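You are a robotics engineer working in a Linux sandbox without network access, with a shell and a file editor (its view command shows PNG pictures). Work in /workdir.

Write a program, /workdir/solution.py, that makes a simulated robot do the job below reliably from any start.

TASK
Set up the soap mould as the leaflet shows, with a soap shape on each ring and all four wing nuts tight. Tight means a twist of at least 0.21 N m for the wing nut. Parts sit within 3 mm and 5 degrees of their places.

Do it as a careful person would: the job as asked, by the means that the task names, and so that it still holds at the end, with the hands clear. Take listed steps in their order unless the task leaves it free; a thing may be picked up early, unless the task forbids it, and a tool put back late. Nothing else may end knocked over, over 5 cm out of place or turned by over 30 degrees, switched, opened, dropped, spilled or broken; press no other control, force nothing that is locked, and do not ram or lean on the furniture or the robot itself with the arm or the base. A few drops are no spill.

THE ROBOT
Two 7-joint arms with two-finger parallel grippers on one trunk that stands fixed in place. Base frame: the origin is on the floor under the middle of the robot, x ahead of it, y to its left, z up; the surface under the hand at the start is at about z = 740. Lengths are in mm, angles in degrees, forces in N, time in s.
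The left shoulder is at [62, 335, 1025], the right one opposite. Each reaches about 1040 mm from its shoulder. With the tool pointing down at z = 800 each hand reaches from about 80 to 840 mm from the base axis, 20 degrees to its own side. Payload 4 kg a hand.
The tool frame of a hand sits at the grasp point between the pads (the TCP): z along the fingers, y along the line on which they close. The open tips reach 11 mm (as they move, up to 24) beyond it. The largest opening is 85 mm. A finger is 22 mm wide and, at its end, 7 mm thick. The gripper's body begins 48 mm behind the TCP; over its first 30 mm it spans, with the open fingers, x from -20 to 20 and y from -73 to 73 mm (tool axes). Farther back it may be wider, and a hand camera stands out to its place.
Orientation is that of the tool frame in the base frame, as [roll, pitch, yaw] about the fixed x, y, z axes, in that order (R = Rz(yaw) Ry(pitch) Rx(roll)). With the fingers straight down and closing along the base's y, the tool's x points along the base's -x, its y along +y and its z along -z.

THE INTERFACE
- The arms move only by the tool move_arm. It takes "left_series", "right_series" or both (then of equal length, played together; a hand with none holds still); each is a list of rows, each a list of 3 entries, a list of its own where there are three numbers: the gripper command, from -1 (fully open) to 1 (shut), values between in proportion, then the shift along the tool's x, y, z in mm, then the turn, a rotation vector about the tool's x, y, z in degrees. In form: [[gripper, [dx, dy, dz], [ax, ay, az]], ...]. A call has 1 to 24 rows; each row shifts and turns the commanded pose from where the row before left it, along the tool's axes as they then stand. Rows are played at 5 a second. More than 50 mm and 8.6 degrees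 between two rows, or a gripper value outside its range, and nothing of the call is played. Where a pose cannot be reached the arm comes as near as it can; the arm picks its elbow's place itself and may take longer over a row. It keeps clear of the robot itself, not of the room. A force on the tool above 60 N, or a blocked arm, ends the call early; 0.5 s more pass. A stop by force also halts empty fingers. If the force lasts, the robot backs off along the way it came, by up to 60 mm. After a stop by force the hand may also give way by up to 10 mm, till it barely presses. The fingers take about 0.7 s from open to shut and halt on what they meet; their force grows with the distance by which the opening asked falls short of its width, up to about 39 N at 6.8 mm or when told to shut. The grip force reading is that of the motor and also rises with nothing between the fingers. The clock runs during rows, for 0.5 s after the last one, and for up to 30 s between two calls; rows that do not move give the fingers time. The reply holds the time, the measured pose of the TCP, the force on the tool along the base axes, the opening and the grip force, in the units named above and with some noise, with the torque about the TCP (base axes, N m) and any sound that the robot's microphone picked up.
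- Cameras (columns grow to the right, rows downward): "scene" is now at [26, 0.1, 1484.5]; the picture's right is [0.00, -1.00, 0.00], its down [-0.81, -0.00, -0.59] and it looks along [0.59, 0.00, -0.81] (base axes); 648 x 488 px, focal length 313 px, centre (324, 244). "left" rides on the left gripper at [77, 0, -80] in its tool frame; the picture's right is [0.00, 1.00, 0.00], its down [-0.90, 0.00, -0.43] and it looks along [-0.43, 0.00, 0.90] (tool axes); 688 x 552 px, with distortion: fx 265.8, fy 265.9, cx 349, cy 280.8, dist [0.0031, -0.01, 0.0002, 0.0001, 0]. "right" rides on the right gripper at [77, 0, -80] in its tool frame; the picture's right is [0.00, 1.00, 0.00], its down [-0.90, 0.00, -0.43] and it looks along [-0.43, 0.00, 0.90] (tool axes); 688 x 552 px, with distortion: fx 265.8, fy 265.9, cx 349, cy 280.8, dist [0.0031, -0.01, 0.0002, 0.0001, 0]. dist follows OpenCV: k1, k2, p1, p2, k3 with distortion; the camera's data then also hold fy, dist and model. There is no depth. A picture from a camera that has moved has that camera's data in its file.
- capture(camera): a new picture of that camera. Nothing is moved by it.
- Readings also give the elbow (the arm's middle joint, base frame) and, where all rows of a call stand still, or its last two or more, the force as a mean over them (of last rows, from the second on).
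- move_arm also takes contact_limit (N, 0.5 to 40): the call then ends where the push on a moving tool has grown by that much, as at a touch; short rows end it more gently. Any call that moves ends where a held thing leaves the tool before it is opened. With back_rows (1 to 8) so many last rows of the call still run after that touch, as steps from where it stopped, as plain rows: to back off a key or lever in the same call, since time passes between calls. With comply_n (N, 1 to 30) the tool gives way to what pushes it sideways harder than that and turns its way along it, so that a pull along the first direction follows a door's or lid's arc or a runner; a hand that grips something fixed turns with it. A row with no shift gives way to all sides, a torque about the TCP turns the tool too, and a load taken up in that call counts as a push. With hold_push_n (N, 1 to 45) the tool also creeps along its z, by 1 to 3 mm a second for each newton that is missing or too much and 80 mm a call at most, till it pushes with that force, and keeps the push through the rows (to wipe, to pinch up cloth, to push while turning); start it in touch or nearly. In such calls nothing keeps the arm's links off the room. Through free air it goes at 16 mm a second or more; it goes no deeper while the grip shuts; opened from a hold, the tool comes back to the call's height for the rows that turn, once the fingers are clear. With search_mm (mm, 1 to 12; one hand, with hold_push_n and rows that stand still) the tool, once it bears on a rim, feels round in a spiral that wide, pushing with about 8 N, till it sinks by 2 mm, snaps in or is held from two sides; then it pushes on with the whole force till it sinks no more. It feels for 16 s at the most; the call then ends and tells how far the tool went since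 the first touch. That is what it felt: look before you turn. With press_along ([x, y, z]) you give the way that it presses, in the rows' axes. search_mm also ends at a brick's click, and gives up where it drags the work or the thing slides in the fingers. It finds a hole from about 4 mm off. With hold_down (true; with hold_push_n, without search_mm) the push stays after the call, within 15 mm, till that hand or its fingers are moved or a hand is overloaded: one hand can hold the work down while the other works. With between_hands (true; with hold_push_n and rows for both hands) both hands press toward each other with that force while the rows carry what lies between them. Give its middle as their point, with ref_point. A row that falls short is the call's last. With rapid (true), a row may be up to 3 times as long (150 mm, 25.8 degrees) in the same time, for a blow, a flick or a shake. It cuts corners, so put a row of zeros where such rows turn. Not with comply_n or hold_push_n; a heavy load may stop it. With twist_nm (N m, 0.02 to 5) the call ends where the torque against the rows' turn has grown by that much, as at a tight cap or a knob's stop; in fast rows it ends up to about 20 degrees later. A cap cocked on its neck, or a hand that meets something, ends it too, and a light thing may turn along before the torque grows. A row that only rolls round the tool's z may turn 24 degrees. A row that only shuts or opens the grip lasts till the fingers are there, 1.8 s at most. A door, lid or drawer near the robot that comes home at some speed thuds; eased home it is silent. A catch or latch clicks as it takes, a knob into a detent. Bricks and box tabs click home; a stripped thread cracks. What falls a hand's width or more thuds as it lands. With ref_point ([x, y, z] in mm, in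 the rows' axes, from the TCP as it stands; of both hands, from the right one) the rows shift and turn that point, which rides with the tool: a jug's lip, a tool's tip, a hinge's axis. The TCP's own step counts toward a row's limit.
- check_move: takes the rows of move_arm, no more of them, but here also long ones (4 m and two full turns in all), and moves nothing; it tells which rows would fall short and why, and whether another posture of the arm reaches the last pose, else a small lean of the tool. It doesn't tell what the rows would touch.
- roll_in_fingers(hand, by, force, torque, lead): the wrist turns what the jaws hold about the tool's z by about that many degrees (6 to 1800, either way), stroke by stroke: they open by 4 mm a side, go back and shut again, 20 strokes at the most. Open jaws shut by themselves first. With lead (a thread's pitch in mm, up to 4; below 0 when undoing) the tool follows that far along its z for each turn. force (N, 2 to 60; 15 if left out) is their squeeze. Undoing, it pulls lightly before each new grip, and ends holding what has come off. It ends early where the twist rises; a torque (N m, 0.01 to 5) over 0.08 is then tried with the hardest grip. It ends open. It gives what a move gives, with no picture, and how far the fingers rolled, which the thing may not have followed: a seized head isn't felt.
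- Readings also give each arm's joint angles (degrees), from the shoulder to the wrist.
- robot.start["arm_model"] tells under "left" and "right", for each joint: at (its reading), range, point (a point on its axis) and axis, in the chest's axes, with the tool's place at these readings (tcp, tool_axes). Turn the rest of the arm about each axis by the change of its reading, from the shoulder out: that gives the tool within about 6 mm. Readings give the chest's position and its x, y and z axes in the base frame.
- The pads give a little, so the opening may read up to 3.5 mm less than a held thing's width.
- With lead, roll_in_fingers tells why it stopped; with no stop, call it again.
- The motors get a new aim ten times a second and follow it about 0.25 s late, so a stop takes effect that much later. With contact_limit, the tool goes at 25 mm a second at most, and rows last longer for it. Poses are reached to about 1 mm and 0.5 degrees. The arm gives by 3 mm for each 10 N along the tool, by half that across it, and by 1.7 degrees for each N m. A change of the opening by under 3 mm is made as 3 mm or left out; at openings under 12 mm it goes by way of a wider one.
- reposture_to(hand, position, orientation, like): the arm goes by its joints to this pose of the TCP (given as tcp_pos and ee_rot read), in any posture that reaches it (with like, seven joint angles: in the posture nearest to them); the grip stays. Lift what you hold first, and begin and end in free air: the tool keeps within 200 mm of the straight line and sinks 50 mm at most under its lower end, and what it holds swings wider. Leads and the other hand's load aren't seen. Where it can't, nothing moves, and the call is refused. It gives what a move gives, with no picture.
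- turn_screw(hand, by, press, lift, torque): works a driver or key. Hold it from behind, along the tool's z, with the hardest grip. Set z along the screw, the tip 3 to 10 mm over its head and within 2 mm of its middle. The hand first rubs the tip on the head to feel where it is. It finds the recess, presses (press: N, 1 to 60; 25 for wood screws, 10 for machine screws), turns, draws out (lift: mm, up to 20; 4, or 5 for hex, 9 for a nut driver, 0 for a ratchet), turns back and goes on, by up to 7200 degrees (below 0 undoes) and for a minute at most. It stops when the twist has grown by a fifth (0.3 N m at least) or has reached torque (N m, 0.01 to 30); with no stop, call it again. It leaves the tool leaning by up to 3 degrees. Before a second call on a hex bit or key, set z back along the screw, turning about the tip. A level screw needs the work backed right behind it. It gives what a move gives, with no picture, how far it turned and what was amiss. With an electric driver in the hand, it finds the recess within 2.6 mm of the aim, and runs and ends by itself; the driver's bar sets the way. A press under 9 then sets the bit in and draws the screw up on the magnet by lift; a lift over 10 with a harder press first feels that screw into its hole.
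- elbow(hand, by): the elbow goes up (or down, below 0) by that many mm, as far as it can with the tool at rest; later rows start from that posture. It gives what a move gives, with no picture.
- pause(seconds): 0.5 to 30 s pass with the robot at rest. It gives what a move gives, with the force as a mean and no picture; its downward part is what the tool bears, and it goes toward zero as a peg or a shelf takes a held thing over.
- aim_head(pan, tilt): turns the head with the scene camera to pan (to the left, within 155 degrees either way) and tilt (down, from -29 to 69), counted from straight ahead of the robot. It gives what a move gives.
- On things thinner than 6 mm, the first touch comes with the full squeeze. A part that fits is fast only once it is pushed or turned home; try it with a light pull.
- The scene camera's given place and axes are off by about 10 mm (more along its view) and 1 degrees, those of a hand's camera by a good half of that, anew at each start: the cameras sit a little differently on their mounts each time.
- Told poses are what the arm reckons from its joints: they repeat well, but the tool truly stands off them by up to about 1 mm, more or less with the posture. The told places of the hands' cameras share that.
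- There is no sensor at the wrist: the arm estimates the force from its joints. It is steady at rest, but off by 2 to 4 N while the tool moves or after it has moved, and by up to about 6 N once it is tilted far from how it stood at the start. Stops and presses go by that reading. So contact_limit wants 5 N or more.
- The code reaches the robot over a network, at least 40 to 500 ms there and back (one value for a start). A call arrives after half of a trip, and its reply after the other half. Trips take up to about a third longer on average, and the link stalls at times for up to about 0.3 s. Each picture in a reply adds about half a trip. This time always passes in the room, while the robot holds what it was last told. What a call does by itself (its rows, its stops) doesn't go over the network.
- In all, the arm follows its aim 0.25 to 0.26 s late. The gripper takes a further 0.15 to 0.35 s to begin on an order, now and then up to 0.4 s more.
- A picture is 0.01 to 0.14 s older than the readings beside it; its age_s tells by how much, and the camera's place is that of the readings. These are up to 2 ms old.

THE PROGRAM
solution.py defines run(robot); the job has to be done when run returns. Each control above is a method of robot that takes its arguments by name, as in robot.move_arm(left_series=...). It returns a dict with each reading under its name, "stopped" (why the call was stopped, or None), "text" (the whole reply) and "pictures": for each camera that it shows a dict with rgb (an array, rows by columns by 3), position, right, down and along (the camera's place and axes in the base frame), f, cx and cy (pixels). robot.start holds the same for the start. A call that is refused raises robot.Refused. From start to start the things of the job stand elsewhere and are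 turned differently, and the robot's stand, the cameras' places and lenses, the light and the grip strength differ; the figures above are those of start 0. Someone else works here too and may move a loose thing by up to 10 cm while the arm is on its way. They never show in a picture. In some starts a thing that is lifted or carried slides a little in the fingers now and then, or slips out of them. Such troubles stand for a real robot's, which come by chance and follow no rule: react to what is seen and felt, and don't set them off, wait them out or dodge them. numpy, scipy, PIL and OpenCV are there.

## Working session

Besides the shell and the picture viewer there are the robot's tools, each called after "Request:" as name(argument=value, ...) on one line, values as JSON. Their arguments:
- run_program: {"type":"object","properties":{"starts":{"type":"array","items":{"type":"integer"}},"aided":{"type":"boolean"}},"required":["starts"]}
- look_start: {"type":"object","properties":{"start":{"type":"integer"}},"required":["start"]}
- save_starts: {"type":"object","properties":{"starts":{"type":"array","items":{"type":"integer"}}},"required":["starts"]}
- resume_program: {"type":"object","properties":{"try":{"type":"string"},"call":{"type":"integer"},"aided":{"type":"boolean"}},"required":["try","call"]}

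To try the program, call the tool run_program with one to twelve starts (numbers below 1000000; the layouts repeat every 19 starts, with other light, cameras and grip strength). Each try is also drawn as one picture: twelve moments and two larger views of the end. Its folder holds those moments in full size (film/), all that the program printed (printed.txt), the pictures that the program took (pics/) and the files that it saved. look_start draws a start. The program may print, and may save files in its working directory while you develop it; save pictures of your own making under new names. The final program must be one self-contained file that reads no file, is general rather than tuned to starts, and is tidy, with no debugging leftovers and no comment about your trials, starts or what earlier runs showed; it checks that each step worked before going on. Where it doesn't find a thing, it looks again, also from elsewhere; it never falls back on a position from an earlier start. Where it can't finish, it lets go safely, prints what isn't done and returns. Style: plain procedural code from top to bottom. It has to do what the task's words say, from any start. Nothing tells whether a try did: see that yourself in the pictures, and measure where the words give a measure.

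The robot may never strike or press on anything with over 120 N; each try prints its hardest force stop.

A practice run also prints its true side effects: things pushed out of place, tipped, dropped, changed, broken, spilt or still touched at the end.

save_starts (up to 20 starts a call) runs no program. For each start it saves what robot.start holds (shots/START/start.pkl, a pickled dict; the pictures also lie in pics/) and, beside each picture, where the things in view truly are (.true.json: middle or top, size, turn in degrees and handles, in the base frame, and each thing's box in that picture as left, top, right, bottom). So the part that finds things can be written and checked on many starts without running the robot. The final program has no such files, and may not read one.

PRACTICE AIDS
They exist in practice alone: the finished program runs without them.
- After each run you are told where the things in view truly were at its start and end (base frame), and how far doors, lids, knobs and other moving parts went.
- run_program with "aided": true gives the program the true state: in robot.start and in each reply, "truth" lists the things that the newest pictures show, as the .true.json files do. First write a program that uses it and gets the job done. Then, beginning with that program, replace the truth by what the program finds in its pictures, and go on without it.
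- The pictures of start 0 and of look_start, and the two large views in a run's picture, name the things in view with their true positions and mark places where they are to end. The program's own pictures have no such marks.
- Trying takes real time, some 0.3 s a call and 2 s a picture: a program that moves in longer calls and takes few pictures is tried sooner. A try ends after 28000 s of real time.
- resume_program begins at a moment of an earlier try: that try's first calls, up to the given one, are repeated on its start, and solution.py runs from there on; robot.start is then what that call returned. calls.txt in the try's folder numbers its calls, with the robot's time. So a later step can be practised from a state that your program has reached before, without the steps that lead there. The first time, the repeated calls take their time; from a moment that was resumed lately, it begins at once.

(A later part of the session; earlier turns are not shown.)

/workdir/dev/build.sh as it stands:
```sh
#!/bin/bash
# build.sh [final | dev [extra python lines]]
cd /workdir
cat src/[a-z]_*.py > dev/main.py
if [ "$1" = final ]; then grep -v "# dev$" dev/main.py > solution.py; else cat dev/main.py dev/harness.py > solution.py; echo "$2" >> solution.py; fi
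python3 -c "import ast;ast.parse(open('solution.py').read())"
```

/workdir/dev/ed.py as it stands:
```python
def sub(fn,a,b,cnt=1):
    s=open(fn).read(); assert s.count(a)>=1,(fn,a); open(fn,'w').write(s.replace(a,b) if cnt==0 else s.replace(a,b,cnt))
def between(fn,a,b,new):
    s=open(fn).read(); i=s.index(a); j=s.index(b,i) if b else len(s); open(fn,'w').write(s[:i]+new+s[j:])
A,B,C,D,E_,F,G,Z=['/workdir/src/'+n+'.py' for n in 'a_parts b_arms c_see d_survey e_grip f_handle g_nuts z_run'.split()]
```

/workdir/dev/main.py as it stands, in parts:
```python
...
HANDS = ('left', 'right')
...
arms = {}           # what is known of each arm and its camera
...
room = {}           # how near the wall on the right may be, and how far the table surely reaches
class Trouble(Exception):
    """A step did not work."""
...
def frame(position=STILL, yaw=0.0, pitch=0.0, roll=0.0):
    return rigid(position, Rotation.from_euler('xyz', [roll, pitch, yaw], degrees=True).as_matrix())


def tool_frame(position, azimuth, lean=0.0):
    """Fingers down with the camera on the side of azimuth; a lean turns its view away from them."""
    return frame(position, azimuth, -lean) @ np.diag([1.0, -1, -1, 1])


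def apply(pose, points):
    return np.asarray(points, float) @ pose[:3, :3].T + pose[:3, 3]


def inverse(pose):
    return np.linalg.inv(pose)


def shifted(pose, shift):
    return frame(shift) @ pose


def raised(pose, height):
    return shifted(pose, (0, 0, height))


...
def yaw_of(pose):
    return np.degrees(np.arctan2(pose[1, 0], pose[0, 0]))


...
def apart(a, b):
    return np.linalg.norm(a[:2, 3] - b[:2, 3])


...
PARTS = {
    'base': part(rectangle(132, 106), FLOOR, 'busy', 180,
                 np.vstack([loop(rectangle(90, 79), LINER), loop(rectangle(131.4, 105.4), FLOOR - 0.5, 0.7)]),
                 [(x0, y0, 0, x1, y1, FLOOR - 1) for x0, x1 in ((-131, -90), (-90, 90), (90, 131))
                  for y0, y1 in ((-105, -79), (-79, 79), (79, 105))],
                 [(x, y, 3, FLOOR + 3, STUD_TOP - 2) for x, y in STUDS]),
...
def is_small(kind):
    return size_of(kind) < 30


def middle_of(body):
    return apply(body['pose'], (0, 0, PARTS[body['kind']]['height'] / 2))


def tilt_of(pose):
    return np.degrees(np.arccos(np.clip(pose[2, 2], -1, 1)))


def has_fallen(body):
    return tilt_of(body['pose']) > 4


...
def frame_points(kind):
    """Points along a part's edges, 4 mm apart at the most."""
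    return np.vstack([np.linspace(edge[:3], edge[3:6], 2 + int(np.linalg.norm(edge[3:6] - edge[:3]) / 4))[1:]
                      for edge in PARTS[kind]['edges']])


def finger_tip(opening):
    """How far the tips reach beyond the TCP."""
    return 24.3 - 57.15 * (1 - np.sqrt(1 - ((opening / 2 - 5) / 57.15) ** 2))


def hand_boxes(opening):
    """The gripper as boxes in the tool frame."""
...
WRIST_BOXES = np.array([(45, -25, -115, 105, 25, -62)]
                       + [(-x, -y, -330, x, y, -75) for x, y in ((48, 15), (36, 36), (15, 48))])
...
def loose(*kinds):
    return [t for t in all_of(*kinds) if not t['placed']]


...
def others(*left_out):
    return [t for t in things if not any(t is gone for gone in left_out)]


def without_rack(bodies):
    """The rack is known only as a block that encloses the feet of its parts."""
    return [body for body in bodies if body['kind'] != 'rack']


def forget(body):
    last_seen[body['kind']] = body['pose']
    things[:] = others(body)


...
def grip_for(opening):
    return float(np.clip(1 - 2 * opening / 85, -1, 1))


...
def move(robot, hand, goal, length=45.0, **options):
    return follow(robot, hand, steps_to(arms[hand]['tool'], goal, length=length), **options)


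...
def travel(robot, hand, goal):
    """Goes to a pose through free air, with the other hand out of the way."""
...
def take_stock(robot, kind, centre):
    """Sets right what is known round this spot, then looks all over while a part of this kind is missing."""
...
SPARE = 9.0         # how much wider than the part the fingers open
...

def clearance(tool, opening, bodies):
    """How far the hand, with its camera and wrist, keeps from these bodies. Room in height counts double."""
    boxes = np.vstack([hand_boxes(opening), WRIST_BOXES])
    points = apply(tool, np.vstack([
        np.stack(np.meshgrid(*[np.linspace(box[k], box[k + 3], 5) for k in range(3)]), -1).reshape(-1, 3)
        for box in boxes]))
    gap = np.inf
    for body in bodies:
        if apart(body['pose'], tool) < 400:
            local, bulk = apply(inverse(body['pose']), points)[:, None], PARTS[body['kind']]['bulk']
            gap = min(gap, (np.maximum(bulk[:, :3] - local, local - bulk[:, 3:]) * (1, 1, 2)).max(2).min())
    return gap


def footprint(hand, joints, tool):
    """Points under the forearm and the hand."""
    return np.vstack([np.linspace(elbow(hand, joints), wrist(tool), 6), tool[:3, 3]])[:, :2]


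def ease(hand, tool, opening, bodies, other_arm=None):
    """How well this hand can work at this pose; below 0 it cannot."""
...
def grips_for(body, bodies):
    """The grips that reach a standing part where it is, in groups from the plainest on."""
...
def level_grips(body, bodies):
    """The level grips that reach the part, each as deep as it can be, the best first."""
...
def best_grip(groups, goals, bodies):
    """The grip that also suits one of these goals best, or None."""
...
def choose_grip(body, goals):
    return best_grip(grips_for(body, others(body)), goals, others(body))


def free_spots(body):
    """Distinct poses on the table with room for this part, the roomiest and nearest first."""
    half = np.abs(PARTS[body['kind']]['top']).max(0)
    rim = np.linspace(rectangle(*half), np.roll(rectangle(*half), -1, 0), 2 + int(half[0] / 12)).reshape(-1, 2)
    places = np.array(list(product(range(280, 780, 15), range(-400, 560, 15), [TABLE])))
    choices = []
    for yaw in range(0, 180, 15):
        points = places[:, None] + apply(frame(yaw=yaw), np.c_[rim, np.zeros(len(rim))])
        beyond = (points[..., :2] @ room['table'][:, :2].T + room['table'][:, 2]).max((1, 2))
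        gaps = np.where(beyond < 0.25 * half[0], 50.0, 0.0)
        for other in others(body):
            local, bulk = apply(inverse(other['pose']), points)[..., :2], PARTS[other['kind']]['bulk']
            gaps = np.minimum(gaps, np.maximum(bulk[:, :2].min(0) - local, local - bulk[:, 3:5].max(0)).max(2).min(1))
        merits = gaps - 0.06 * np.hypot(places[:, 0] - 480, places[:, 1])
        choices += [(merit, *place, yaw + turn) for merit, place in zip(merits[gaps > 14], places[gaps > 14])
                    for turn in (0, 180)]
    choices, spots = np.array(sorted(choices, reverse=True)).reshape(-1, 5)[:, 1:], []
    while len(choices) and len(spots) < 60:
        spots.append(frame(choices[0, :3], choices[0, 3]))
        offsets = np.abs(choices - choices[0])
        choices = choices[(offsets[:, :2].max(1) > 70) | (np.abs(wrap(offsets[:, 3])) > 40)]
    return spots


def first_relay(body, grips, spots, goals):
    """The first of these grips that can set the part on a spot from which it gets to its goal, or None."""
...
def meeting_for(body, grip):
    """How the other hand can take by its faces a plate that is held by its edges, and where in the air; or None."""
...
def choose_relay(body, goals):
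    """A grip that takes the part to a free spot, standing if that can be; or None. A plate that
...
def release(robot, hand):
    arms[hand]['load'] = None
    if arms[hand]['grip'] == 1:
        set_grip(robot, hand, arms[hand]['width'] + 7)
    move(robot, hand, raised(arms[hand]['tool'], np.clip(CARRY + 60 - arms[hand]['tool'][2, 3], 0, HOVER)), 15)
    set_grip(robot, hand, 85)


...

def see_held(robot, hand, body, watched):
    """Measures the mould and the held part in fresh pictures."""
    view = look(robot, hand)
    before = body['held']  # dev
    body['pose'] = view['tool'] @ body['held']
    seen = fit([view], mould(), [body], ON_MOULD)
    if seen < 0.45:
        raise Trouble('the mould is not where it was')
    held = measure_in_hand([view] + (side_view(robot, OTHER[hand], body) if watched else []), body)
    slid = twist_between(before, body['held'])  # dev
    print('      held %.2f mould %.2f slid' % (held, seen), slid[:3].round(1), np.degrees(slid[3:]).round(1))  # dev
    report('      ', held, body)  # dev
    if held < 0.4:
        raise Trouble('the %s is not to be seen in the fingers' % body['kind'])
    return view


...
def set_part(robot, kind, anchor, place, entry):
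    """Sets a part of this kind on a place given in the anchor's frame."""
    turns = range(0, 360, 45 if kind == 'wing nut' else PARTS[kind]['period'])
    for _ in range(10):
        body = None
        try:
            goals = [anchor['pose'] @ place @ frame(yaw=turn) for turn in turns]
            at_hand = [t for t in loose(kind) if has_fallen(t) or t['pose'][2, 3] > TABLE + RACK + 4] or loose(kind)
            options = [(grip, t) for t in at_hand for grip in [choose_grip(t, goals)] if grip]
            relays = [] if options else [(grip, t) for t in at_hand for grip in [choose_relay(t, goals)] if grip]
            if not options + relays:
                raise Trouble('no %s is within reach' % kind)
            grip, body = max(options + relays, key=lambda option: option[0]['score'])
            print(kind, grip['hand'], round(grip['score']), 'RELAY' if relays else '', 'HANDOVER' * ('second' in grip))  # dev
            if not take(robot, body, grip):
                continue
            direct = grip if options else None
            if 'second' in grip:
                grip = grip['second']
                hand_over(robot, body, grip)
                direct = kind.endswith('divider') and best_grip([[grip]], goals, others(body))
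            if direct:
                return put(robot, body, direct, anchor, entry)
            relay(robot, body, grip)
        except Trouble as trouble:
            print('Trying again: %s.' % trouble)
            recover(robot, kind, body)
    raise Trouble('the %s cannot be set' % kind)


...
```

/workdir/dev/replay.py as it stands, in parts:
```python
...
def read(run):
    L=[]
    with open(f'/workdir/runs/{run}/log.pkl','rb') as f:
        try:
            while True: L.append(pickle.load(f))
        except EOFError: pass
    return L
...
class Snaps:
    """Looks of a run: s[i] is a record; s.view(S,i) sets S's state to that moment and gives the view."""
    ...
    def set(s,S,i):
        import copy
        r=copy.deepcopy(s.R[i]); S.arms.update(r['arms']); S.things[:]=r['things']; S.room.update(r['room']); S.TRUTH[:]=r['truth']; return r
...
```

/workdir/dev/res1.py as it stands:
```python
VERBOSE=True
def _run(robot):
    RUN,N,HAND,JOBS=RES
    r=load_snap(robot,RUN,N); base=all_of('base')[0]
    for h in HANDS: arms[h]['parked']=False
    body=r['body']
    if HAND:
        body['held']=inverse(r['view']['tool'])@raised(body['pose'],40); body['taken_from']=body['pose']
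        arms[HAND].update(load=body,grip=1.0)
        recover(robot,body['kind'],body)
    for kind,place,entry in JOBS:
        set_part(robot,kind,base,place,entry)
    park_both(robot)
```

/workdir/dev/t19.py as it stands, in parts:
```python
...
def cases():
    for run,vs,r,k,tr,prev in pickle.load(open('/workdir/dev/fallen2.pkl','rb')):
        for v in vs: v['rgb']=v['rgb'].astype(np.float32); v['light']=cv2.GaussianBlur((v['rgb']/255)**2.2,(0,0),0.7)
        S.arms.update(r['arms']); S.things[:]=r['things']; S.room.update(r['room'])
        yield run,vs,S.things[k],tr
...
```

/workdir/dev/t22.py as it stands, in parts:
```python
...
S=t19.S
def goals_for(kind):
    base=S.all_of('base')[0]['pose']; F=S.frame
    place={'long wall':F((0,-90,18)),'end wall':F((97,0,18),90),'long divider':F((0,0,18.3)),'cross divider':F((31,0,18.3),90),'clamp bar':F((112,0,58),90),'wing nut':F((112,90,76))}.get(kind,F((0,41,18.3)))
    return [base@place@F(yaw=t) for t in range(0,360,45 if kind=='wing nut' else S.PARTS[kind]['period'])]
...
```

```bash
cd /workdir && cp -r src dev/src_030 && cat > /tmp/e4.py <<'E'
exec(open('/workdir/dev/ed.py').read())
between(E_,'def clearance(','def footprint(','''def gaps_to(points, bodies):
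    """How far each point keeps from these bodies. Room in height counts double."""
    gaps = np.full(len(points), np.inf)
    for body in bodies:
        local, bulk = apply(inverse(body['pose']), points)[:, None], PARTS[body['kind']]['bulk']
        gaps = np.minimum(gaps, (np.maximum(bulk[:, :3] - local, local - bulk[:, 3:]) * (1, 1, 2)).max(2).min(1))
    return gaps


def clearance(tool, opening, bodies):
    """How far the hand, with its camera and wrist, keeps from these bodies."""
    boxes = np.vstack([hand_boxes(opening), WRIST_BOXES])
    points = apply(tool, np.vstack([
        np.stack(np.meshgrid(*[np.linspace(box[k], box[k + 3], 5) for k in range(3)]), -1).reshape(-1, 3)
        for box in boxes]))
    return gaps_to(points, [body for body in bodies if apart(body['pose'], tool) < 400]).min()


def beyond_table(points):
    """How far each point is outside the stretch that is known to be table."""
    return (points[..., :2] @ room['table'][:, :2].T + room['table'][:, 2]).max(-1)


''')
sub(E_,'''        beyond = (points[..., :2] @ room['table'][:, :2].T + room['table'][:, 2]).max((1, 2))
        gaps = np.where(beyond < 0.25 * half[0], 50.0, 0.0)
''','''        gaps = np.where(beyond_table(points).max(1) < 0.25 * half[0], 50.0, 0.0)
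''')
open(E_,'a').write('''

def choose_drag(body):
    """For a part that leaves the fingers no room: the hand, its pose with the shut tips on the
    part, and the shift that brings the part most into the open."""
    around, yaw, middle = without_rack(others(body)), yaw_of(body['pose']), middle_of(body)
    points, options = apply(body['pose'], frame_points(body['kind'])), []
    tips = (middle[2] + points[:, 2].max()) / 2
    turns, lengths = (range(0, 360, 30), (8, 16, 24)) if is_small(body['kind']) else ((0, 180), (30, 60))
    for turn, length in product(turns, lengths):
        shift = apply(frame(yaw=yaw + turn), (length, 0, 0))
        way = np.array([gaps_to(points + share * shift, around) for share in np.linspace(0, 1, 5)])
        if way.min() > min(way[0].min(), 0) - 3 and beyond_table(middle + shift) < max(beyond_table(middle), 0):
            for hand, side in product(HANDS, range(0, 360, 90)):
                tool = tool_frame((*middle[:2], tips + finger_tip(0)), yaw + side)
                easy = min(ease(hand, pose, 0, around) for pose in (tool, shifted(tool, shift)))
                if easy > 0:
                    options.append((np.sqrt(np.clip(way[-1], 0, 30)).mean() + easy / 500, hand, tool, shift))
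    if not options:
        raise Trouble('the %s is out of reach' % body['kind'])
    return max(options, key=lambda option: option[0])[1:]
''')
sub(F,'''def see_held(''','''def drag(robot, body):
    """Presses the shut fingers on a part that cannot be gripped, drags it into the open and sees how it lies there."""
    hand, tool, shift = choose_drag(body)
    print('DRAG', body['kind'], hand, shift.round())  # dev
    arms[hand]['grip'] = grip_for(0)
    travel(robot, hand, raised(tool, 40))
    move(robot, hand, raised(tool, -15), 2.5, contact_limit=6)
    move(robot, hand, raised(arms[hand]['tool'], -2))
    move(robot, hand, shifted(arms[hand]['tool'], shift), 4, contact_limit=15)
    move(robot, hand, raised(arms[hand]['tool'], 20), 7)
    release(robot, hand)
    forget(body)
    take_stock(robot, body['kind'], (middle_of(body) + shift)[:2])


def see_held(''')
sub(F,'''            options = [(grip, t) for t in at_hand for grip in [choose_grip(t, goals)] if grip]
''','''            if not at_hand:
                raise Trouble('no %s is to be seen' % kind)
            options = [(grip, t) for t in at_hand for grip in [choose_grip(t, goals)] if grip]
''')
sub(F,'''                raise Trouble('no %s is within reach' % kind)
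''','''                body = at_hand[0]
                drag(robot, body)
                continue
''')
E
python3 /tmp/e4.py; dev/build.sh dev "VERBOSE=True"; cat > dev/t23.py <<'E'
import sys; sys.path.insert(0,'/workdir/dev')
from t22 import *
def show(run,b):
    t0=time.time()
    try: hand,tool,shift=S.choose_drag(b)
    except S.Trouble as e: print(run,b['kind'],e); return
    print(run,b['kind'],'tilt %.0f'%S.tilt_of(b['pose']),S.middle_of(b).round(),hand,tool[:3,3].round(),shift.round(),'%.0fs'%(time.time()-t0),flush=True)
    b['pose']=S.shifted(b['pose'],shift); g=S.choose_relay(b,goals_for(b['kind']))
    print('    then',g and ('%s width %.0f offset %.0f'%(g['hand'],g['width'],g['hold'][0,3]),'second' in g),flush=True)
sn=Snaps('030_start200'); sn.set(S,len(sn.R)-1); show('200',[t for t in S.loose('cross divider') if S.has_fallen(t)][0])
for run,vs,b,tr in t19.cases():
    if run in('029_start50',) or b['kind']=='flower': show(run,b)
E
OMP_NUM_THREADS=1 python3 dev/t23.py
```

```text
200 cross divider tilt 60 [ 351. -291.  768.] right [ 351. -291.  797.] [-4. 60.  0.] 0s
    then ('right width 36 offset 45', False)
029_start44 flower tilt 88 [510.  57. 772.] left [510.  57. 804.] [-15.   6.   0.] 4s
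Still running in the background as job /tmp/bash_jobs.1000/005d2be89af6 (pid 9887).
```

```bash
kill -- -$(cat /tmp/bash_jobs.1000/005d2be89af6/pid); cd /workdir; cat > dev/t24.py <<'E'
import sys; sys.path.insert(0,'/workdir/dev')
from t22 import *
for run,vs,b,tr in t19.cases():
    if b['kind']=='flower':
        b['pose']=S.shifted(b['pose'],(-15,6,0)); t0=time.time(); G=S.level_grips(b,S.others(b)); print(len(G),time.time()-t0)
        goals=goals_for('flower'); print([round(S.apart(goals[0],t['pose'])) for t in S.things if t['kind'] in S.SOAPS and t['placed']])
        spots=S.free_spots(b); t0=time.time()
        print(S.best_grip(S.grips_for(dict(b,pose=spots[0]),S.others(b)),goals,S.others(b)),time.time()-t0)
E
OMP_NUM_THREADS=1 timeout 100 python3 dev/t24.py
```

```text
18 6.743277549743652
[103, 62, 62, 0, 82]
None 7.608792066574097
```

```bash
cd /workdir && cat > /tmp/e5.py <<'E'
exec(open('/workdir/dev/ed.py').read())
between(E_,'def first_relay(','def meeting_for(','''def first_relay(body, grips, spots, goals):
    """The first of these grips that can set the part on a spot from which it gets to its goal, or None.
    Spots that prove to be dead ends are struck from the list."""
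    for grip in grips:
        for spot in spots[:]:
            if ease(grip['hand'], spot @ grip['laid'] @ grip['hold'], grip['width'] + SPARE, others(body)) > 30:
                onward = best_grip(grips_for(dict(body, pose=spot), others(body)), goals, others(body))
                if onward and onward['score'] > 60:
                    return dict(grip, score=grip['merit'] + grip['taking'], goal=spot @ grip['laid'])
                spots[:] = [other for other in spots if other is not spot]


''')
E
python3 /tmp/e5.py; dev/build.sh dev "VERBOSE=True"; cat > dev/t23.py <<'E'
import sys; sys.path.insert(0,'/workdir/dev')
from t22 import *
def show(run,b):
    t0=time.time()
    try: hand,tool,shift=S.choose_drag(b)
    except S.Trouble as e: print(run,b['kind'],e); return
    print(run,b['kind'],'tilt %.0f'%S.tilt_of(b['pose']),S.middle_of(b).round(),hand,tool[:3,3].round(),shift.round(),'%.0fs'%(time.time()-t0),flush=True)
    b['pose']=S.shifted(b['pose'],shift); g=S.choose_relay(b,goals_for(b['kind']))
    print('    then',g and ('%s width %.0f offset %.0f'%(g['hand'],g['width'],g['hold'][0,3]),'second' in g),flush=True)
for run,vs,b,tr in t19.cases():
    if run in('029_start50',): show(run,b)
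sn=Snaps('030_start200'); print([(r['n'],r['caller'],r['above']) for r in sn.R if 280<r['n']<312])
sn=Snaps('029_start50'); print([(r['n'],r['caller'],r['above']) for r in sn.R if 150<r['n']<250])
E
OMP_NUM_THREADS=1 timeout 100 python3 dev/t23.py; grep -n "RELAY-TEST" runs/029_start50/debug.txt runs/029_start44/debug.txt
```

```text
029_start50 end wall tilt 94 [ 469. -326.  765.] right [ 469. -326.  792.] [ -2. -60.   0.] 0s
    then ('right width 41 offset 70', True)
[(281, 'look_from', 'look_from_all_sides'), (284, 'look_from', 'look_from_all_sides'), (288, 'look_from', 'look_around'), (291, 'look_from', 'look_around'), (294, 'look_from', 'look_from_all_sides'), (297, 'look_from', 'look_from_all_sides'), (300, 'look_from', 'look_from_all_sides'), (303, 'look_from', 'look_from_all_sides'), (307, 'look_from', 'look_around')]
[(152, 'side_view', 'see_held'), (155, 'see_held', 'aim'), (157, 'side_view', 'see_held'), (168, 'see_held', 'went_home'), (170, 'side_view', 'see_held'), (175, 'see_standing', 'put'), (180, 'take', 'set_part'), (183, 'take', 'set_part'), (191, 'see_held', 'aim'), (193, 'side_view', 'see_held'), (196, 'see_held', 'aim'), (198, 'side_view', 'see_held'), (204, 'see_held', 'went_home'), (206, 'side_view', 'see_held'), (211, 'see_standing', 'put'), (215, 'take', 'set_part'), (218, 'take', 'set_part'), (231, 'look_from', 'look_around'), (234, 'look_from', 'look_around'), (237, 'look_from', 'look_from_all_sides'), (240, 'look_from', 'look_from_all_sides'), (243, 'look_from', 'look_from_all_sides'), (246, 'look_from', 'look_from_all_sides')]
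runs/029_start50/debug.txt:153:RELAY-TEST drop long wall 110 0.15
runs/029_start50/debug.txt:301:RELAY-TEST drop end wall 225 0.14
runs/029_start44/debug.txt:101:RELAY-TEST drop long wall 67 0.81
runs/029_start44/debug.txt:249:RELAY-TEST drop end wall 184 0.5
runs/029_start44/debug.txt:849:RELAY-TEST drop flower 623 0.75
```

```bash
cd /workdir && sed -i 's/    park_both(robot)/    [park(robot,h) for h in HANDS]/' dev/res1.py && dev/build.sh dev "VERBOSE=True" && cat dev/res1.py >> solution.py && echo "RES=('030_start200',303,None,[('cross divider',frame((31,0,LINER),90),40)])" >> solution.py
```

```text
(no output)
```

Request:
resume_program(try="030_start200", call=284, aided=true)

```text
start 200: the program ran to its end; ended at 728 s after 106 calls; force stops 0; side effects: none; picture: runs/031_start200/film.png
truly, at the start (base frame, mm): mould base middle [525.0, -34.0, 781.0], turned -91.0 degrees; long divider middle [397.0, -286.0, 768.0], turned -86.0 degrees; long wall middle [334.0, 303.0, 760.0], turned -91.0 degrees; end wall middle [431.0, -283.0, 768.0], turned -86.0 degrees; cross divider middle [333.0, -291.0, 768.0], turned -86.0 degrees; clamp bar middle [455.0, 294.0, 746.0], turned 97.0 degrees; long wall middle [390.0, 276.0, 760.0], turned 88.0 degrees; end wall middle [468.0, -280.0, 768.0], turned -86.0 degrees; cross divider middle [365.0, -288.0, 768.0], turned -86.0 degrees; clamp bar middle [524.0, 254.0, 746.0], turned -86.0 degrees; soap heart middle [613.0, -424.0, 752.0], turned 121.0 degrees; soap star middle [357.0, -462.0, 752.0], turned 162.0 degrees; soap flower middle [739.0, -410.0, 752.0], turned 97.0 degrees; soap flower middle [531.0, -261.0, 752.0], turned -154.0 degrees; soap star middle [461.0,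 -419.0, 752.0], turned 50.0 degrees; soap heart middle [543.0, -366.0, 752.0], turned -87.0 degrees
truly, at the end (base frame, mm): mould base middle [525.0, -34.0, 781.0], turned -91.0 degrees; long divider middle [526.0, -34.0, 778.0], turned -91.0 degrees; long wall middle [435.0, -31.0, 778.0], turned -91.0 degrees; end wall middle [523.0, -131.0, 778.0], turned -1.0 degrees; cross divider middle [331.0, -288.0, 768.0], turned -86.0 degrees; clamp bar middle [455.0, 294.0, 746.0], turned 97.0 degrees; long wall middle [616.0, -36.0, 778.0], turned 89.0 degrees; end wall middle [528.0, 63.0, 778.0], turned 179.0 degrees; cross divider middle [526.0, -2.0, 778.0], turned 179.0 degrees; clamp bar middle [524.0, 254.0, 746.0], turned -86.0 degrees; soap heart middle [613.0, -424.0, 752.0], turned 121.0 degrees; soap star middle [357.0, -462.0, 752.0], turned 162.0 degrees; soap flower middle [739.0, -410.0, 752.0], turned 97.0 degrees; soap flower middle [531.0, -261.0, 752.0], turned -154.0 degrees; soap star middle [461.0, -419.0, 752.0], turned 50.0 degrees; soap heart middle [543.0, -366.0, 752.0], turned -87.0 degrees
cross divider right 187 RELAY 
cross divider left 46 RELAY HANDOVER
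```

```bash
cd /workdir; grep -v "^  # [0-9]* \(pause\|elbow\)" runs/031_start200/debug.txt | cut -c1-200 | head -120
```

```text
DRAG cross divider right [-4. 60.  0.]
  # 2 move_arm left {} t 500.2 [330.2, 480.1, 1029.7] [180.0, 0.2, 90.0] w 85.2 F [-2.1, 0.5, -1.1] M [-0.01, -0.16, 0.06]  []
  # 3 move_arm right {} t 504.6 [350.5, -290.2, 836.7] [-179.9, 0.2, 4.0] w 0.0 F [-1.0, -1.5, 0.1] M [0.3, -0.12, -0.16]  []
  # 4 move_arm right {'contact_limit': 6} t 508.7 [351.5, -290.7, 800.6] [-180.0, 0.0, 4.0] w 0.0 F [0.6, -0.4, 2.8] M [-0.05, -0.04, -0.09] stopped in row 17 (right hand): the force on the tool chang
  # 5 move_arm right {} t 509.6 [351.0, -290.5, 800.3] [-180.0, 0.1, 4.0] w 0.0 F [0.0, -0.6, 5.9] M [0.04, -0.03, -0.12]  []
  # 6 move_arm right {'contact_limit': 15} t 513.4 [346.9, -232.6, 799.8] [-180.0, 0.1, 4.0] w 0.0 F [0.9, -4.2, 5.0] M [0.29, -0.06, -0.13]  []
  # 7 move_arm right {} t 514.7 [345.9, -231.6, 818.6] [-179.9, 0.1, 4.0] w 0.0 F [0.3, 0.6, 0.2] M [-0.2, 0.04, -0.05]  []
  # 8 move_arm right {} t 516.3 [346.3, -231.5, 819.0] [-179.9, 0.0, 4.0] w 7.9 F [0.0, 0.5, 0.3] M [-0.15, 0.02, -0.13]  []
  # 9 move_arm right {} t 518.1 [346.0, -232.1, 909.2] [-179.9, -0.1, 4.0] w 7.9 F [0.4, -0.4, -0.2] M [0.03, 0.14, -0.31]  []
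  # 10 move_arm right {} t 519.9 [346.0, -232.1, 908.8] [-179.9, 0.0, 4.0] w 85.2 F [-0.1, -0.6, -0.4] M [0.14, 0.05, -0.27]  []
  # 11 move_arm right {} t 524.4 [346.3, -204.6, 979.1] [179.7, 0.3, 150.3] w 85.2 F [-0.4, -1.6, -0.4] M [0.14, -0.15, -0.23]  []
  # 14 move_arm right {} t 528.7 [368.9, -183.1, 979.8] [-179.9, 0.3, 64.9] w 85.2 F [0.1, -0.6, -1.0] M [0.04, -0.02, -0.07]  []
  # 17 move_arm right {} t 533.1 [394.0, -237.7, 979.7] [-180.0, 0.2, -25.4] w 85.2 F [0.7, -0.7, -0.4] M [0.04, 0.21, -0.13]  []
  # 20 move_arm right {} t 537.4 [327.8, -198.0, 979.3] [-179.6, 0.0, -110.0] w 85.2 F [-0.4, -1.5, 0.2] M [0.4, -0.05, -0.14]  []
      stock cross divider 0.88 err [-1.7 -0.5 -1. ] -0.4 tilt 0.0/8
      found 0.34 cross divider 0.51 err [-18.9 -14.1  -8. ] -0.6 tilt 0.0/59
      found 0.17 cross divider 0.29 err [ 77.3 189.3  -8. ] -5.6 tilt 0.0/59
      found 0.16 cross divider 0.33 err [182.9  66.7  -8. ] 84.2 tilt 0.0/59
      found 0.16 cross divider 0.38 err [ -0.7 -16.6  -1. ] -0.4 tilt 0.0/8
      fallen cross divider 0.84 err [ 0.4 -0.5 -1.1] -0.3 tilt 59.8/59
cross divider right 187 RELAY 
  # 23 move_arm right {} t 562.4 [340.7, -163.6, 897.4] [-179.8, 0.2, 78.1] w 85.2 F [0.0, -0.3, 0.1] M [0.02, -0.03, 0.02]  []
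  # 24 move_arm right {} t 563.8 [342.3, -162.3, 866.1] [-179.9, -0.2, 93.5] w 85.2 F [-0.4, -0.4, -0.6] M [0.11, -0.09, -0.12]  []
  # 25 move_arm right {} t 565.2 [341.9, -161.1, 816.0] [180.0, -0.2, 93.5] w 45.1 F [-0.6, -1.0, 0.4] M [0.11, -0.1, -0.04]  []
      near cross divider 0.71 err [ 0.9 -1.2 -1.1] -0.4 tilt 59.8/59
  # 28 move_arm right {} t 567.5 [342.2, -162.3, 808.8] [-180.0, 0.4, 94.0] w 45.1 F [-1.0, -0.6, 0.1] M [0.09, -0.12, -0.07]  []
  # 29 move_arm right {'contact_limit': 8} t 569.9 [342.8, -162.1, 777.0] [180.0, -0.1, 93.5] w 45.1 F [-0.5, -0.9, 0.6] M [0.06, -0.07, -0.11]  []
  # 30 move_arm right {} t 571.7 [342.8, -161.9, 777.1] [180.0, -0.1, 93.5] w 35.3 F [-0.7, -0.9, 0.9] M [0.05, -0.07, -0.1]  []
      width 35.3 36.1
  # 31 move_arm right {} t 573.1 [342.5, -162.5, 796.8] [180.0, -0.2, 93.5] w 35.3 F [-0.5, -0.5, -1.6] M [0.2, 0.06, -0.2]  []
  # 32 move_arm right {} t 578.6 [366.7, 92.3, 890.2] [179.9, -0.1, -65.8] w 35.3 F [0.5, -0.5, -1.4] M [0.05, -0.01, -0.1]  []
  # 33 move_arm right {} t 580.8 [369.9, 129.3, 810.5] [-179.8, 0.2, -90.4] w 35.3 F [-0.4, -0.9, 0.2] M [0.16, -0.02, -0.11]  []
  # 34 move_arm right {} t 581.8 [370.4, 130.1, 800.3] [-179.9, 0.1, -90.2] w 35.3 F [-0.3, -0.4, 1.1] M [-0.02, 0.05, -0.09]  []
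  # 35 move_arm right {} t 582.9 [369.5, 130.0, 801.5] [-179.9, 0.1, -89.7] w 35.3 F [0.3, 0.3, 0.6] M [-0.07, 0.15, -0.15]  []
  # 36 move_arm right {} t 583.9 [369.7, 130.7, 800.9] [-179.8, 0.0, -89.9] w 35.3 F [0.7, 0.5, -0.1] M [-0.08, 0.18, -0.11]  []
  # 37 move_arm right {} t 584.7 [369.9, 129.5, 800.5] [-179.9, 0.0, -89.9] w 35.3 F [1.4, 0.4, 0.2] M [-0.1, 0.27, 0.01]  []
  # 38 move_arm right {} t 585.6 [369.8, 129.6, 800.4] [-179.9, 0.0, -89.8] w 35.3 F [1.4, 0.3, 0.2] M [-0.1, 0.28, 0.01]  []
  # 39 move_arm right {} t 586.6 [369.8, 130.4, 801.2] [-179.8, 0.0, -90.0] w 35.3 F [-0.3, -0.4, -0.2] M [-0.01, -0.02, -0.07]  []
      line up 5 [0.2  0.33 0.47] -0.2
  # 40 move_arm right {'contact_limit': 8} t 591.0 [369.8, 130.5, 764.4] [-179.9, 0.0, -90.0] w 34.8 F [-0.2, -0.8, 0.7] M [0.09, 0.08, 0.04] stopped in row 19 (right hand): the force on the tool chan
      lowered to 3.6 [-0.2 -0.8  0.7]
  # 41 move_arm right {} t 592.5 [369.9, 130.6, 764.5] [-179.9, 0.0, -90.4] w 42.5 F [0.0, -0.5, 0.4] M [0.14, 0.11, 0.04]  []
  # 42 move_arm right {} t 595.1 [369.0, 130.5, 853.7] [-179.9, 0.0, -90.4] w 42.5 F [0.0, -0.1, -1.3] M [0.01, 0.12, -0.1]  []
  # 43 move_arm right {} t 596.7 [369.8, 130.4, 853.7] [-179.9, 0.0, -90.4] w 85.2 F [-0.5, -0.9, -0.8] M [0.15, 0.08, -0.2]  []
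  # 44 move_arm right {} t 602.2 [332.5, -315.9, 1022.6] [179.9, -0.5, 82.4] w 85.2 F [-0.1, -0.3, 0.9] M [0.1, 0.18, -0.1]  []
  # 45 move_arm right {} t 603.0 [329.4, -335.0, 1030.2] [-179.8, -0.1, 90.0] w 85.2 F [-0.5, -1.3, 0.1] M [0.25, 0.07, -0.17]  []
  # 46 move_arm left {} t 605.0 [354.7, 250.8, 979.4] [180.0, -0.3, 106.3] w 85.2 F [-2.3, 1.6, -0.9] M [-0.3, -0.07, 0.17]  []
  # 49 move_arm left {} t 610.1 [419.3, 220.5, 980.1] [179.6, 0.2, 21.4] w 85.2 F [-3.3, -1.7, 0.0] M [0.19, -0.32, 0.3]  []
  # 52 move_arm left {} t 614.5 [389.6, 150.3, 980.6] [-179.7, 0.4, -68.5] w 85.2 F [0.5, 2.3, -0.7] M [-0.32, 0.21, 0.07]  []
  # 55 move_arm left {} t 618.7 [348.8, 176.0, 980.0] [-179.7, -0.1, -153.8] w 85.2 F [-0.7, -1.3, -1.1] M [0.17, -0.01, 0.1]  []
      stock clamp bar 0.95 err [-0.6 -0.9  0. ] 0.4 tilt 0.0/0
      stock clamp bar 0.95 err [-0.5 -0.1 -0. ] 0.1 tilt 0.0/0
      found 0.23 cross divider 0.21 err [147.2  53.5  18. ] 5.0 tilt 0.0/90
      found 0.19 cross divider 0.32 err [79.3 80.  18. ] 5.3 tilt 0.0/90
      found 0.17 cross divider 0.42 err [ 150.3 -102.4   26. ] 89.6 tilt 0.0/90
      found 0.16 cross divider 0.43 err [  51.5 -191.    18. ] -0.4 tilt 0.0/90
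      fallen cross divider 0.89 err [-0.1 -0.6  0.6] -0.3 tilt 90.5/90
cross divider left 46 RELAY HANDOVER
  # 58 move_arm left {} t 641.1 [365.4, 174.8, 910.3] [-179.8, 0.0, 34.0] w 85.2 F [-2.7, 0.0, 1.4] M [-0.07, -0.38, 0.1]  []
  # 59 move_arm left {} t 643.5 [370.9, 174.9, 853.8] [179.9, -0.1, 88.2] w 85.2 F [-1.4, -0.1, 0.6] M [-0.12, -0.16, 0.14]  []
  # 60 move_arm left {} t 645.1 [369.9, 174.1, 781.1] [179.9, 0.0, 88.7] w 49.2 F [-2.4, -1.4, 0.8] M [0.02, -0.34, 0.15]  []
      near cross divider 0.81 err [ 0.1 -0.5  0.6] -0.5 tilt 90.5/90
  # 63 move_arm left {} t 647.4 [370.0, 174.8, 775.1] [179.9, 0.0, 88.7] w 49.2 F [-2.0, -2.2, 0.5] M [0.34, -0.19, 0.15]  []
  # 64 move_arm left {'contact_limit': 8} t 648.7 [370.1, 175.0, 763.1] [179.9, -0.1, 88.2] w 49.2 F [-1.6, -0.1, 2.2] M [-0.02, -0.06, 0.26]  []
  # 65 move_arm left {} t 650.6 [370.0, 174.7, 763.3] [179.9, -0.1, 88.2] w 40.1 F [-2.3, 1.0, 1.3] M [-0.19, -0.21, 0.16]  []
      width 40.1 39.7
  # 66 move_arm left {} t 651.8 [370.9, 174.4, 784.1] [179.9, -0.1, 88.2] w 40.1 F [-2.2, 1.1, -2.1] M [-0.22, -0.27, -0.06]  []
  # 67 move_arm left {} t 657.1 [455.6, 1.3, 1008.5] [134.5, -0.1, 0.4] w 40.1 F [-1.2, -1.1, -0.2] M [0.06, -0.09, 0.32]  []
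  # 68 move_arm right {} t 661.5 [523.6, -107.8, 1088.0] [-135.2, 0.0, -0.1] w 38.4 F [1.7, -1.7, 1.2] M [0.22, -0.27, 0.24]  []
      meeting cross divider 0.93 err [ 0.6 -0.1  1.5] 0.4 tilt 46.3/44
  # 73 move_arm right {} t 666.7 [522.8, -59.5, 1039.2] [-133.6, 0.6, 0.6] w 38.4 F [0.4, -1.9, 0.7] M [0.29, -0.38, 0.11]  []
  # 74 move_arm right {'contact_limit': 8} t 669.9 [523.4, -23.1, 1004.5] [-133.6, 0.7, 0.6] w 38.4 F [1.7, -0.7, 0.7] M [0.31, -0.19, 0.12]  []
  # 75 move_arm right {} t 671.4 [523.3, -23.1, 1004.1] [-134.6, 0.6, 0.6] w 4.1 F [1.9, -1.1, 0.3] M [-0.11, -0.2, 0.28]  []
      taker None 4.1 [ 1.9 -1.1  0.3] [0.2 0.5 2.9]
  # 76 move_arm left {} t 672.8 [455.6, 1.8, 1008.4] [134.3, 0.1, 0.3] w 70.3 F [-0.5, 0.2, 2.3] M [0.05, -0.08, 0.25]  []
  # 77 move_arm left {} t 675.3 [455.1, 87.1, 1092.2] [134.3, 0.0, 0.4] w 70.3 F [-0.4, -0.8, 0.9] M [0.11, -0.01, 0.22]  []
  # 78 move_arm left {} t 676.5 [455.2, 87.0, 1092.0] [134.3, 0.0, 0.4] w 85.2 F [-0.4, -1.1, 0.9] M [0.12, 0.0, 0.28]  []
  # 79 move_arm left {} t 681.1 [329.9, 480.4, 1029.7] [180.0, -0.2, 90.0] w 85.2 F [-0.5, -0.6, 0.6] M [0.05, 0.15, 0.13]  []
  # 80 move_arm right {} t 686.6 [496.5, -7.5, 921.5] [179.6, 0.2, 131.8] w 4.1 F [-0.8, -1.3, -1.1] M [0.26, 0.05, -0.15]  []
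  # 81 move_arm right {} t 688.4 [485.6, -1.6, 892.0] [179.9, -0.2, 178.2] w 4.1 F [0.4, 0.0, 0.8] M [0.01, 0.03, -0.04]  []
  # 82 move_arm left {} t 690.9 [527.8, 251.8, 1001.5] [-179.9, 14.9, 90.1] w 85.2 F [-2.9, -1.7, 1.0] M [0.08, -0.33, 0.24]  []
      side view 0.92 [-1.5 -0.3 -0.1]
      trials [0.83, 0.77, 0.77, 0.77]
      held 0.83 mould 0.87 slid [0.2 0.4 0. ] [0.  0.1 0. ]
             cross divider 0.83 err [ 1.1 -0.2  0.7] 0.1 tilt 0.3/1
      off [  0.4  -0.5 -54.2] [-0.  -0.4  0.4]
  # 87 move_arm right {'contact_limit': 10} t 696.8 [485.1, -2.4, 836.8] [179.9, 0.2, 178.6] w 4.1 F [0.1, -0.3, -1.1] M [0.08, 0.1, -0.06]  []
      side view 0.93 [-1.8  0.1 -0.2]
      trials [0.88, 0.82, 0.82, 0.82]
      held 0.88 mould 0.81 slid [-0.  -0.1  0.5] [-0.   0.2  0.1]
             cross divider 0.88 err [ 1.1 -0.1  0.2] -0.5 tilt 0.2/0
      off [0.3 0.3 1.3] [ 0.  -0.2 -0.1]
  # 92 move_arm right {} t 700.6 [485.1, -2.3, 837.9] [179.8, 0.2, 178.6] w 4.1 F [0.3, -0.5, -0.7] M [0.15, 0.1, -0.09]  []
      line up 1 [0.25 0.26 0.18] -0.06
  # 93 move_arm right {'contact_limit': 8} t 701.8 [485.5, -2.5, 831.2] [179.9, 0.2, 178.6] w 4.1 F [-0.3, 0.0, -0.4] M [0.1, 0.05, 0.03]  []
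      lowered to 38.3 [-0.3  0.  -0.4]
  # 94 move_arm right {'contact_limit': 12} t 707.3 [485.1, -1.6, 824.2] [179.9, 0.2, 178.5] w 4.1 F [0.4, -0.8, -1.3] M [0.19, 0.12, -0.23]  []
      wiggle 1.5 [-0.4  0.9 -7. ] False [ 0.4 -0.8 -1.3]
  # 95 move_arm right {'contact_limit': 8} t 710.7 [485.7, -2.0, 792.9] [179.8, 0.5, 178.6] w 4.1 F [-0.4, -0.6, 2.2] M [0.07, -0.01, -0.14]  []
      lowered to -0.0 [-0.4 -0.6  2.2]
      side view 0.92 [-2.   0.6  0.1]
      trials [0.72, 0.66, 0.67, 0.69]
      held 0.72 mould 0.75 slid [ 0.8 -0.1  0.3] [-0.   0.7  0.1]
             cross divider 0.72 err [ 1.2 -0.7  0.2] -0.6 tilt 0.6/0
      miss cross divider [-0.2  0.5 -0.3] [ 0.1  0.6 -0.1]
  # 100 move_arm right {} t 714.9 [485.6, -1.9, 790.1] [179.8, 0.5, 178.6] w 10.8 F [-0.4, 0.1, -1.6] M [0.01, 0.04, -0.17]  []
  # 101 move_arm right {} t 717.5 [485.8, -1.8, 880.1] [179.8, 0.5, 178.6] w 10.8 F [0.2, -0.5, -0.7] M [0.05, 0.14, -0.1]  []
  # 102 move_arm right {} t 719.3 [485.7, -1.8, 880.1] [179.8, 0.5, 178.6] w 85.2 F [0.2, -0.5, -0.6] M [0.06, 0.15, -0.1]  []
      standing cross divider 0.85 err [ 1.9 -0.6  0.4] -0.6 tilt 0.1/0
      miss cross divider [ 0.3  0.6 -0. ] [-0.  0. -0.]
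  # 105 move_arm left {} t 723.8 [331.0, 479.8, 1029.9] [-179.9, 0.0, 89.8] w 85.2 F [-1.5, 0.1, -0.6] M [-0.07, -0.22, 0.12]  []
  # 106 move_arm right {} t 728.0 [332.2, -335.3, 1030.5] [-179.9, -0.1, 90.3] w 85.2 F [-0.3, -0.5, 0.2] M [0.17, 0.07, -0.19]  []
```

View /workdir/runs/031_start200/film.png

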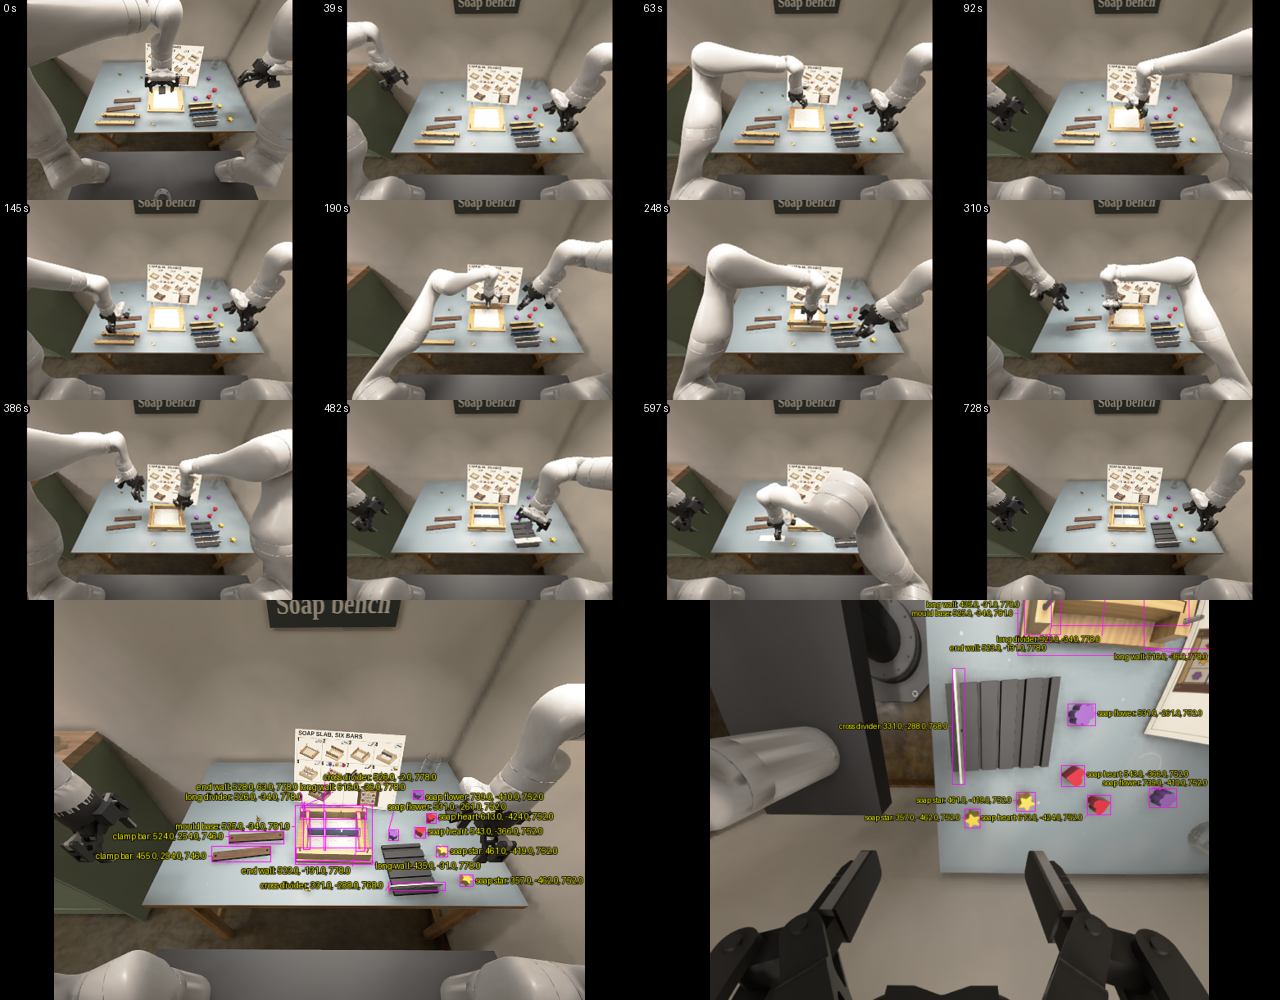

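```bash
cd /workdir && for d in runs/030_* runs/029_* runs/026_* runs/025_*; do echo $d $(wc -l < $d/calls.txt) $(ls -l --time-style=+%H:%M $d | awk '{printf "%s=%s ",$7,$6}'); done | cut -c1-200
```

```text
runs/030_start200 465 = calls.txt=00:00 debug.txt=08:44 film=08:44 film.png=00:00 log.pkl=08:44 pics=08:44 printed.txt=08:44 snap.pkl=08:44 solution.py=08:21
runs/030_start201 1009 = calls.txt=00:00 debug.txt=09:37 film=09:39 film.png=00:00 log.pkl=09:37 pics=09:37 printed.txt=09:37 snap.pkl=09:37 solution.py=08:22
runs/030_start202 1165 = calls.txt=00:00 debug.txt=09:50 film=09:53 film.png=00:00 log.pkl=09:50 pics=09:50 printed.txt=09:50 snap.pkl=09:50 solution.py=08:22
runs/030_start203 1062 = calls.txt=00:00 debug.txt=09:43 film=09:44 film.png=00:00 log.pkl=09:43 pics=09:43 printed.txt=09:43 snap.pkl=09:43 solution.py=08:22
runs/030_start204 1044 = calls.txt=00:00 debug.txt=09:34 film=09:36 film.png=00:00 log.pkl=09:34 pics=09:34 printed.txt=09:34 snap.pkl=09:34 solution.py=08:21
runs/029_start40 636 = calls.txt=00:00 debug.txt=07:02 film=07:03 film.png=00:00 log.pkl=07:02 pics=07:02 printed.txt=07:02 snap.pkl=07:02 solution.py=06:25
runs/029_start44 820 = calls.txt=00:00 debug.txt=07:05 film=07:06 film.png=00:00 log.pkl=07:05 pics=07:05 printed.txt=07:05 snap.pkl=07:05 solution.py=06:25
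runs/029_start46 1237 = calls.txt=00:00 debug.txt=07:54 film=07:56 film.png=00:00 log.pkl=07:54 pics=07:54 printed.txt=07:54 snap.pkl=07:54 solution.py=06:25
runs/029_start50 422 = calls.txt=00:00 debug.txt=06:47 film=06:47 film.png=00:00 log.pkl=06:47 pics=06:46 printed.txt=06:47 snap.pkl=06:46 solution.py=06:25
runs/029_start53 1122 = calls.txt=00:00 debug.txt=07:33 film=07:35 film.png=00:00 log.pkl=07:33 pics=07:33 printed.txt=07:33 snap.pkl=07:33 solution.py=06:26
runs/029_start54 65 = calls.txt=00:00 debug.txt=06:29 film=06:29 film.png=00:00 log.pkl=06:29 pics=06:29 printed.txt=06:29 snap.pkl=06:29 solution.py=06:26
runs/026_start14 1070 = calls.txt=00:00 debug.txt=04:58 film=05:00 film.png=00:00 log.pkl=04:58 pics=04:58 printed.txt=04:58 snap.pkl=04:58 solution.py=03:40
runs/026_start18 845 = calls.txt=00:00 debug.txt=04:23 film=04:24 film.png=00:00 log.pkl=04:23 pics=04:23 printed.txt=04:23 snap.pkl=04:23 solution.py=03:40
runs/026_start32 607 = calls.txt=00:00 debug.txt=04:04 film=04:05 film.png=00:00 log.pkl=04:04 pics=04:04 printed.txt=04:04 snap.pkl=04:04 solution.py=03:40
runs/026_start34 1103 = calls.txt=00:00 debug.txt=05:07 film=05:09 film.png=00:00 log.pkl=05:07 pics=05:07 printed.txt=05:07 snap.pkl=05:07 solution.py=03:40
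runs/026_start35 1081 = calls.txt=00:00 debug.txt=05:04 film=05:06 film.png=00:00 log.pkl=05:04 pics=05:04 printed.txt=05:04 snap.pkl=05:04 solution.py=03:40
runs/026_start36 1019 = calls.txt=00:00 debug.txt=05:01 film=05:02 film.png=00:00 log.pkl=05:01 pics=05:00 printed.txt=05:01 snap.pkl=05:00 solution.py=03:40
runs/026_start5 146 = calls.txt=00:00 debug.txt=03:50 film=03:50 film.png=00:00 log.pkl=03:50 pics=03:49 printed.txt=03:50 snap.pkl=03:49 solution.py=03:40
runs/025_start19 54 = calls.txt=00:00 debug.txt=03:30 film=03:30 film.png=00:00 log.pkl=03:30 pics=03:30 printed.txt=03:30 snap.pkl=03:30 solution.py=03:26
runs/025_start20 57 = calls.txt=00:00 debug.txt=03:31 film=03:31 film.png=00:00 log.pkl=03:31 pics=03:31 printed.txt=03:31 snap.pkl=03:31 solution.py=03:27
runs/025_start21 56 = calls.txt=00:00 debug.txt=03:31 film=03:31 film.png=00:00 log.pkl=03:31 pics=03:31 printed.txt=03:31 snap.pkl=03:31 solution.py=03:27
runs/025_start24 56 = calls.txt=00:00 debug.txt=03:30 film=03:30 film.png=00:00 log.pkl=03:30 pics=03:30 printed.txt=03:30 snap.pkl=03:30 solution.py=03:26
runs/025_start25 56 = calls.txt=00:00 debug.txt=03:31 film=03:31 film.png=00:00 log.pkl=03:31 pics=03:31 printed.txt=03:31 snap.pkl=03:31 solution.py=03:27
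runs/025_start27 62 = calls.txt=00:00 debug.txt=03:31 film=03:31 film.png=00:00 log.pkl=03:31 pics=03:31 printed.txt=03:31 snap.pkl=03:31 solution.py=03:27
runs/025_start3 61 = calls.txt=00:00 debug.txt=03:31 film=03:31 film.png=00:00 log.pkl=03:31 pics=03:31 printed.txt=03:31 snap.pkl=03:31 solution.py=03:27
runs/025_start30 63 = calls.txt=00:00 debug.txt=03:31 film=03:31 film.png=00:00 log.pkl=03:31 pics=03:31 printed.txt=03:31 snap.pkl=03:31 solution.py=03:26
runs/025_start31 54 = calls.txt=00:00 debug.txt=03:31 film=03:31 film.png=00:00 log.pkl=03:31 pics=03:30 printed.txt=03:31 snap.pkl=03:30 solution.py=03:27
runs/025_start4 59 = calls.txt=00:00 debug.txt=03:30 film=03:31 film.png=00:00 log.pkl=03:30 pics=03:30 printed.txt=03:30 snap.pkl=03:30 solution.py=03:26
runs/025_start7 58 = calls.txt=00:00 debug.txt=03:31 film=03:31 film.png=00:00 log.pkl=03:31 pics=03:31 printed.txt=03:31 snap.pkl=03:31 solution.py=03:27
runs/025_start9 32 = calls.txt=00:00 debug.txt=03:29 film=03:30 film.png=00:00 log.pkl=03:29 pics=03:29 printed.txt=03:29 snap.pkl=03:29 solution.py=03:27
```

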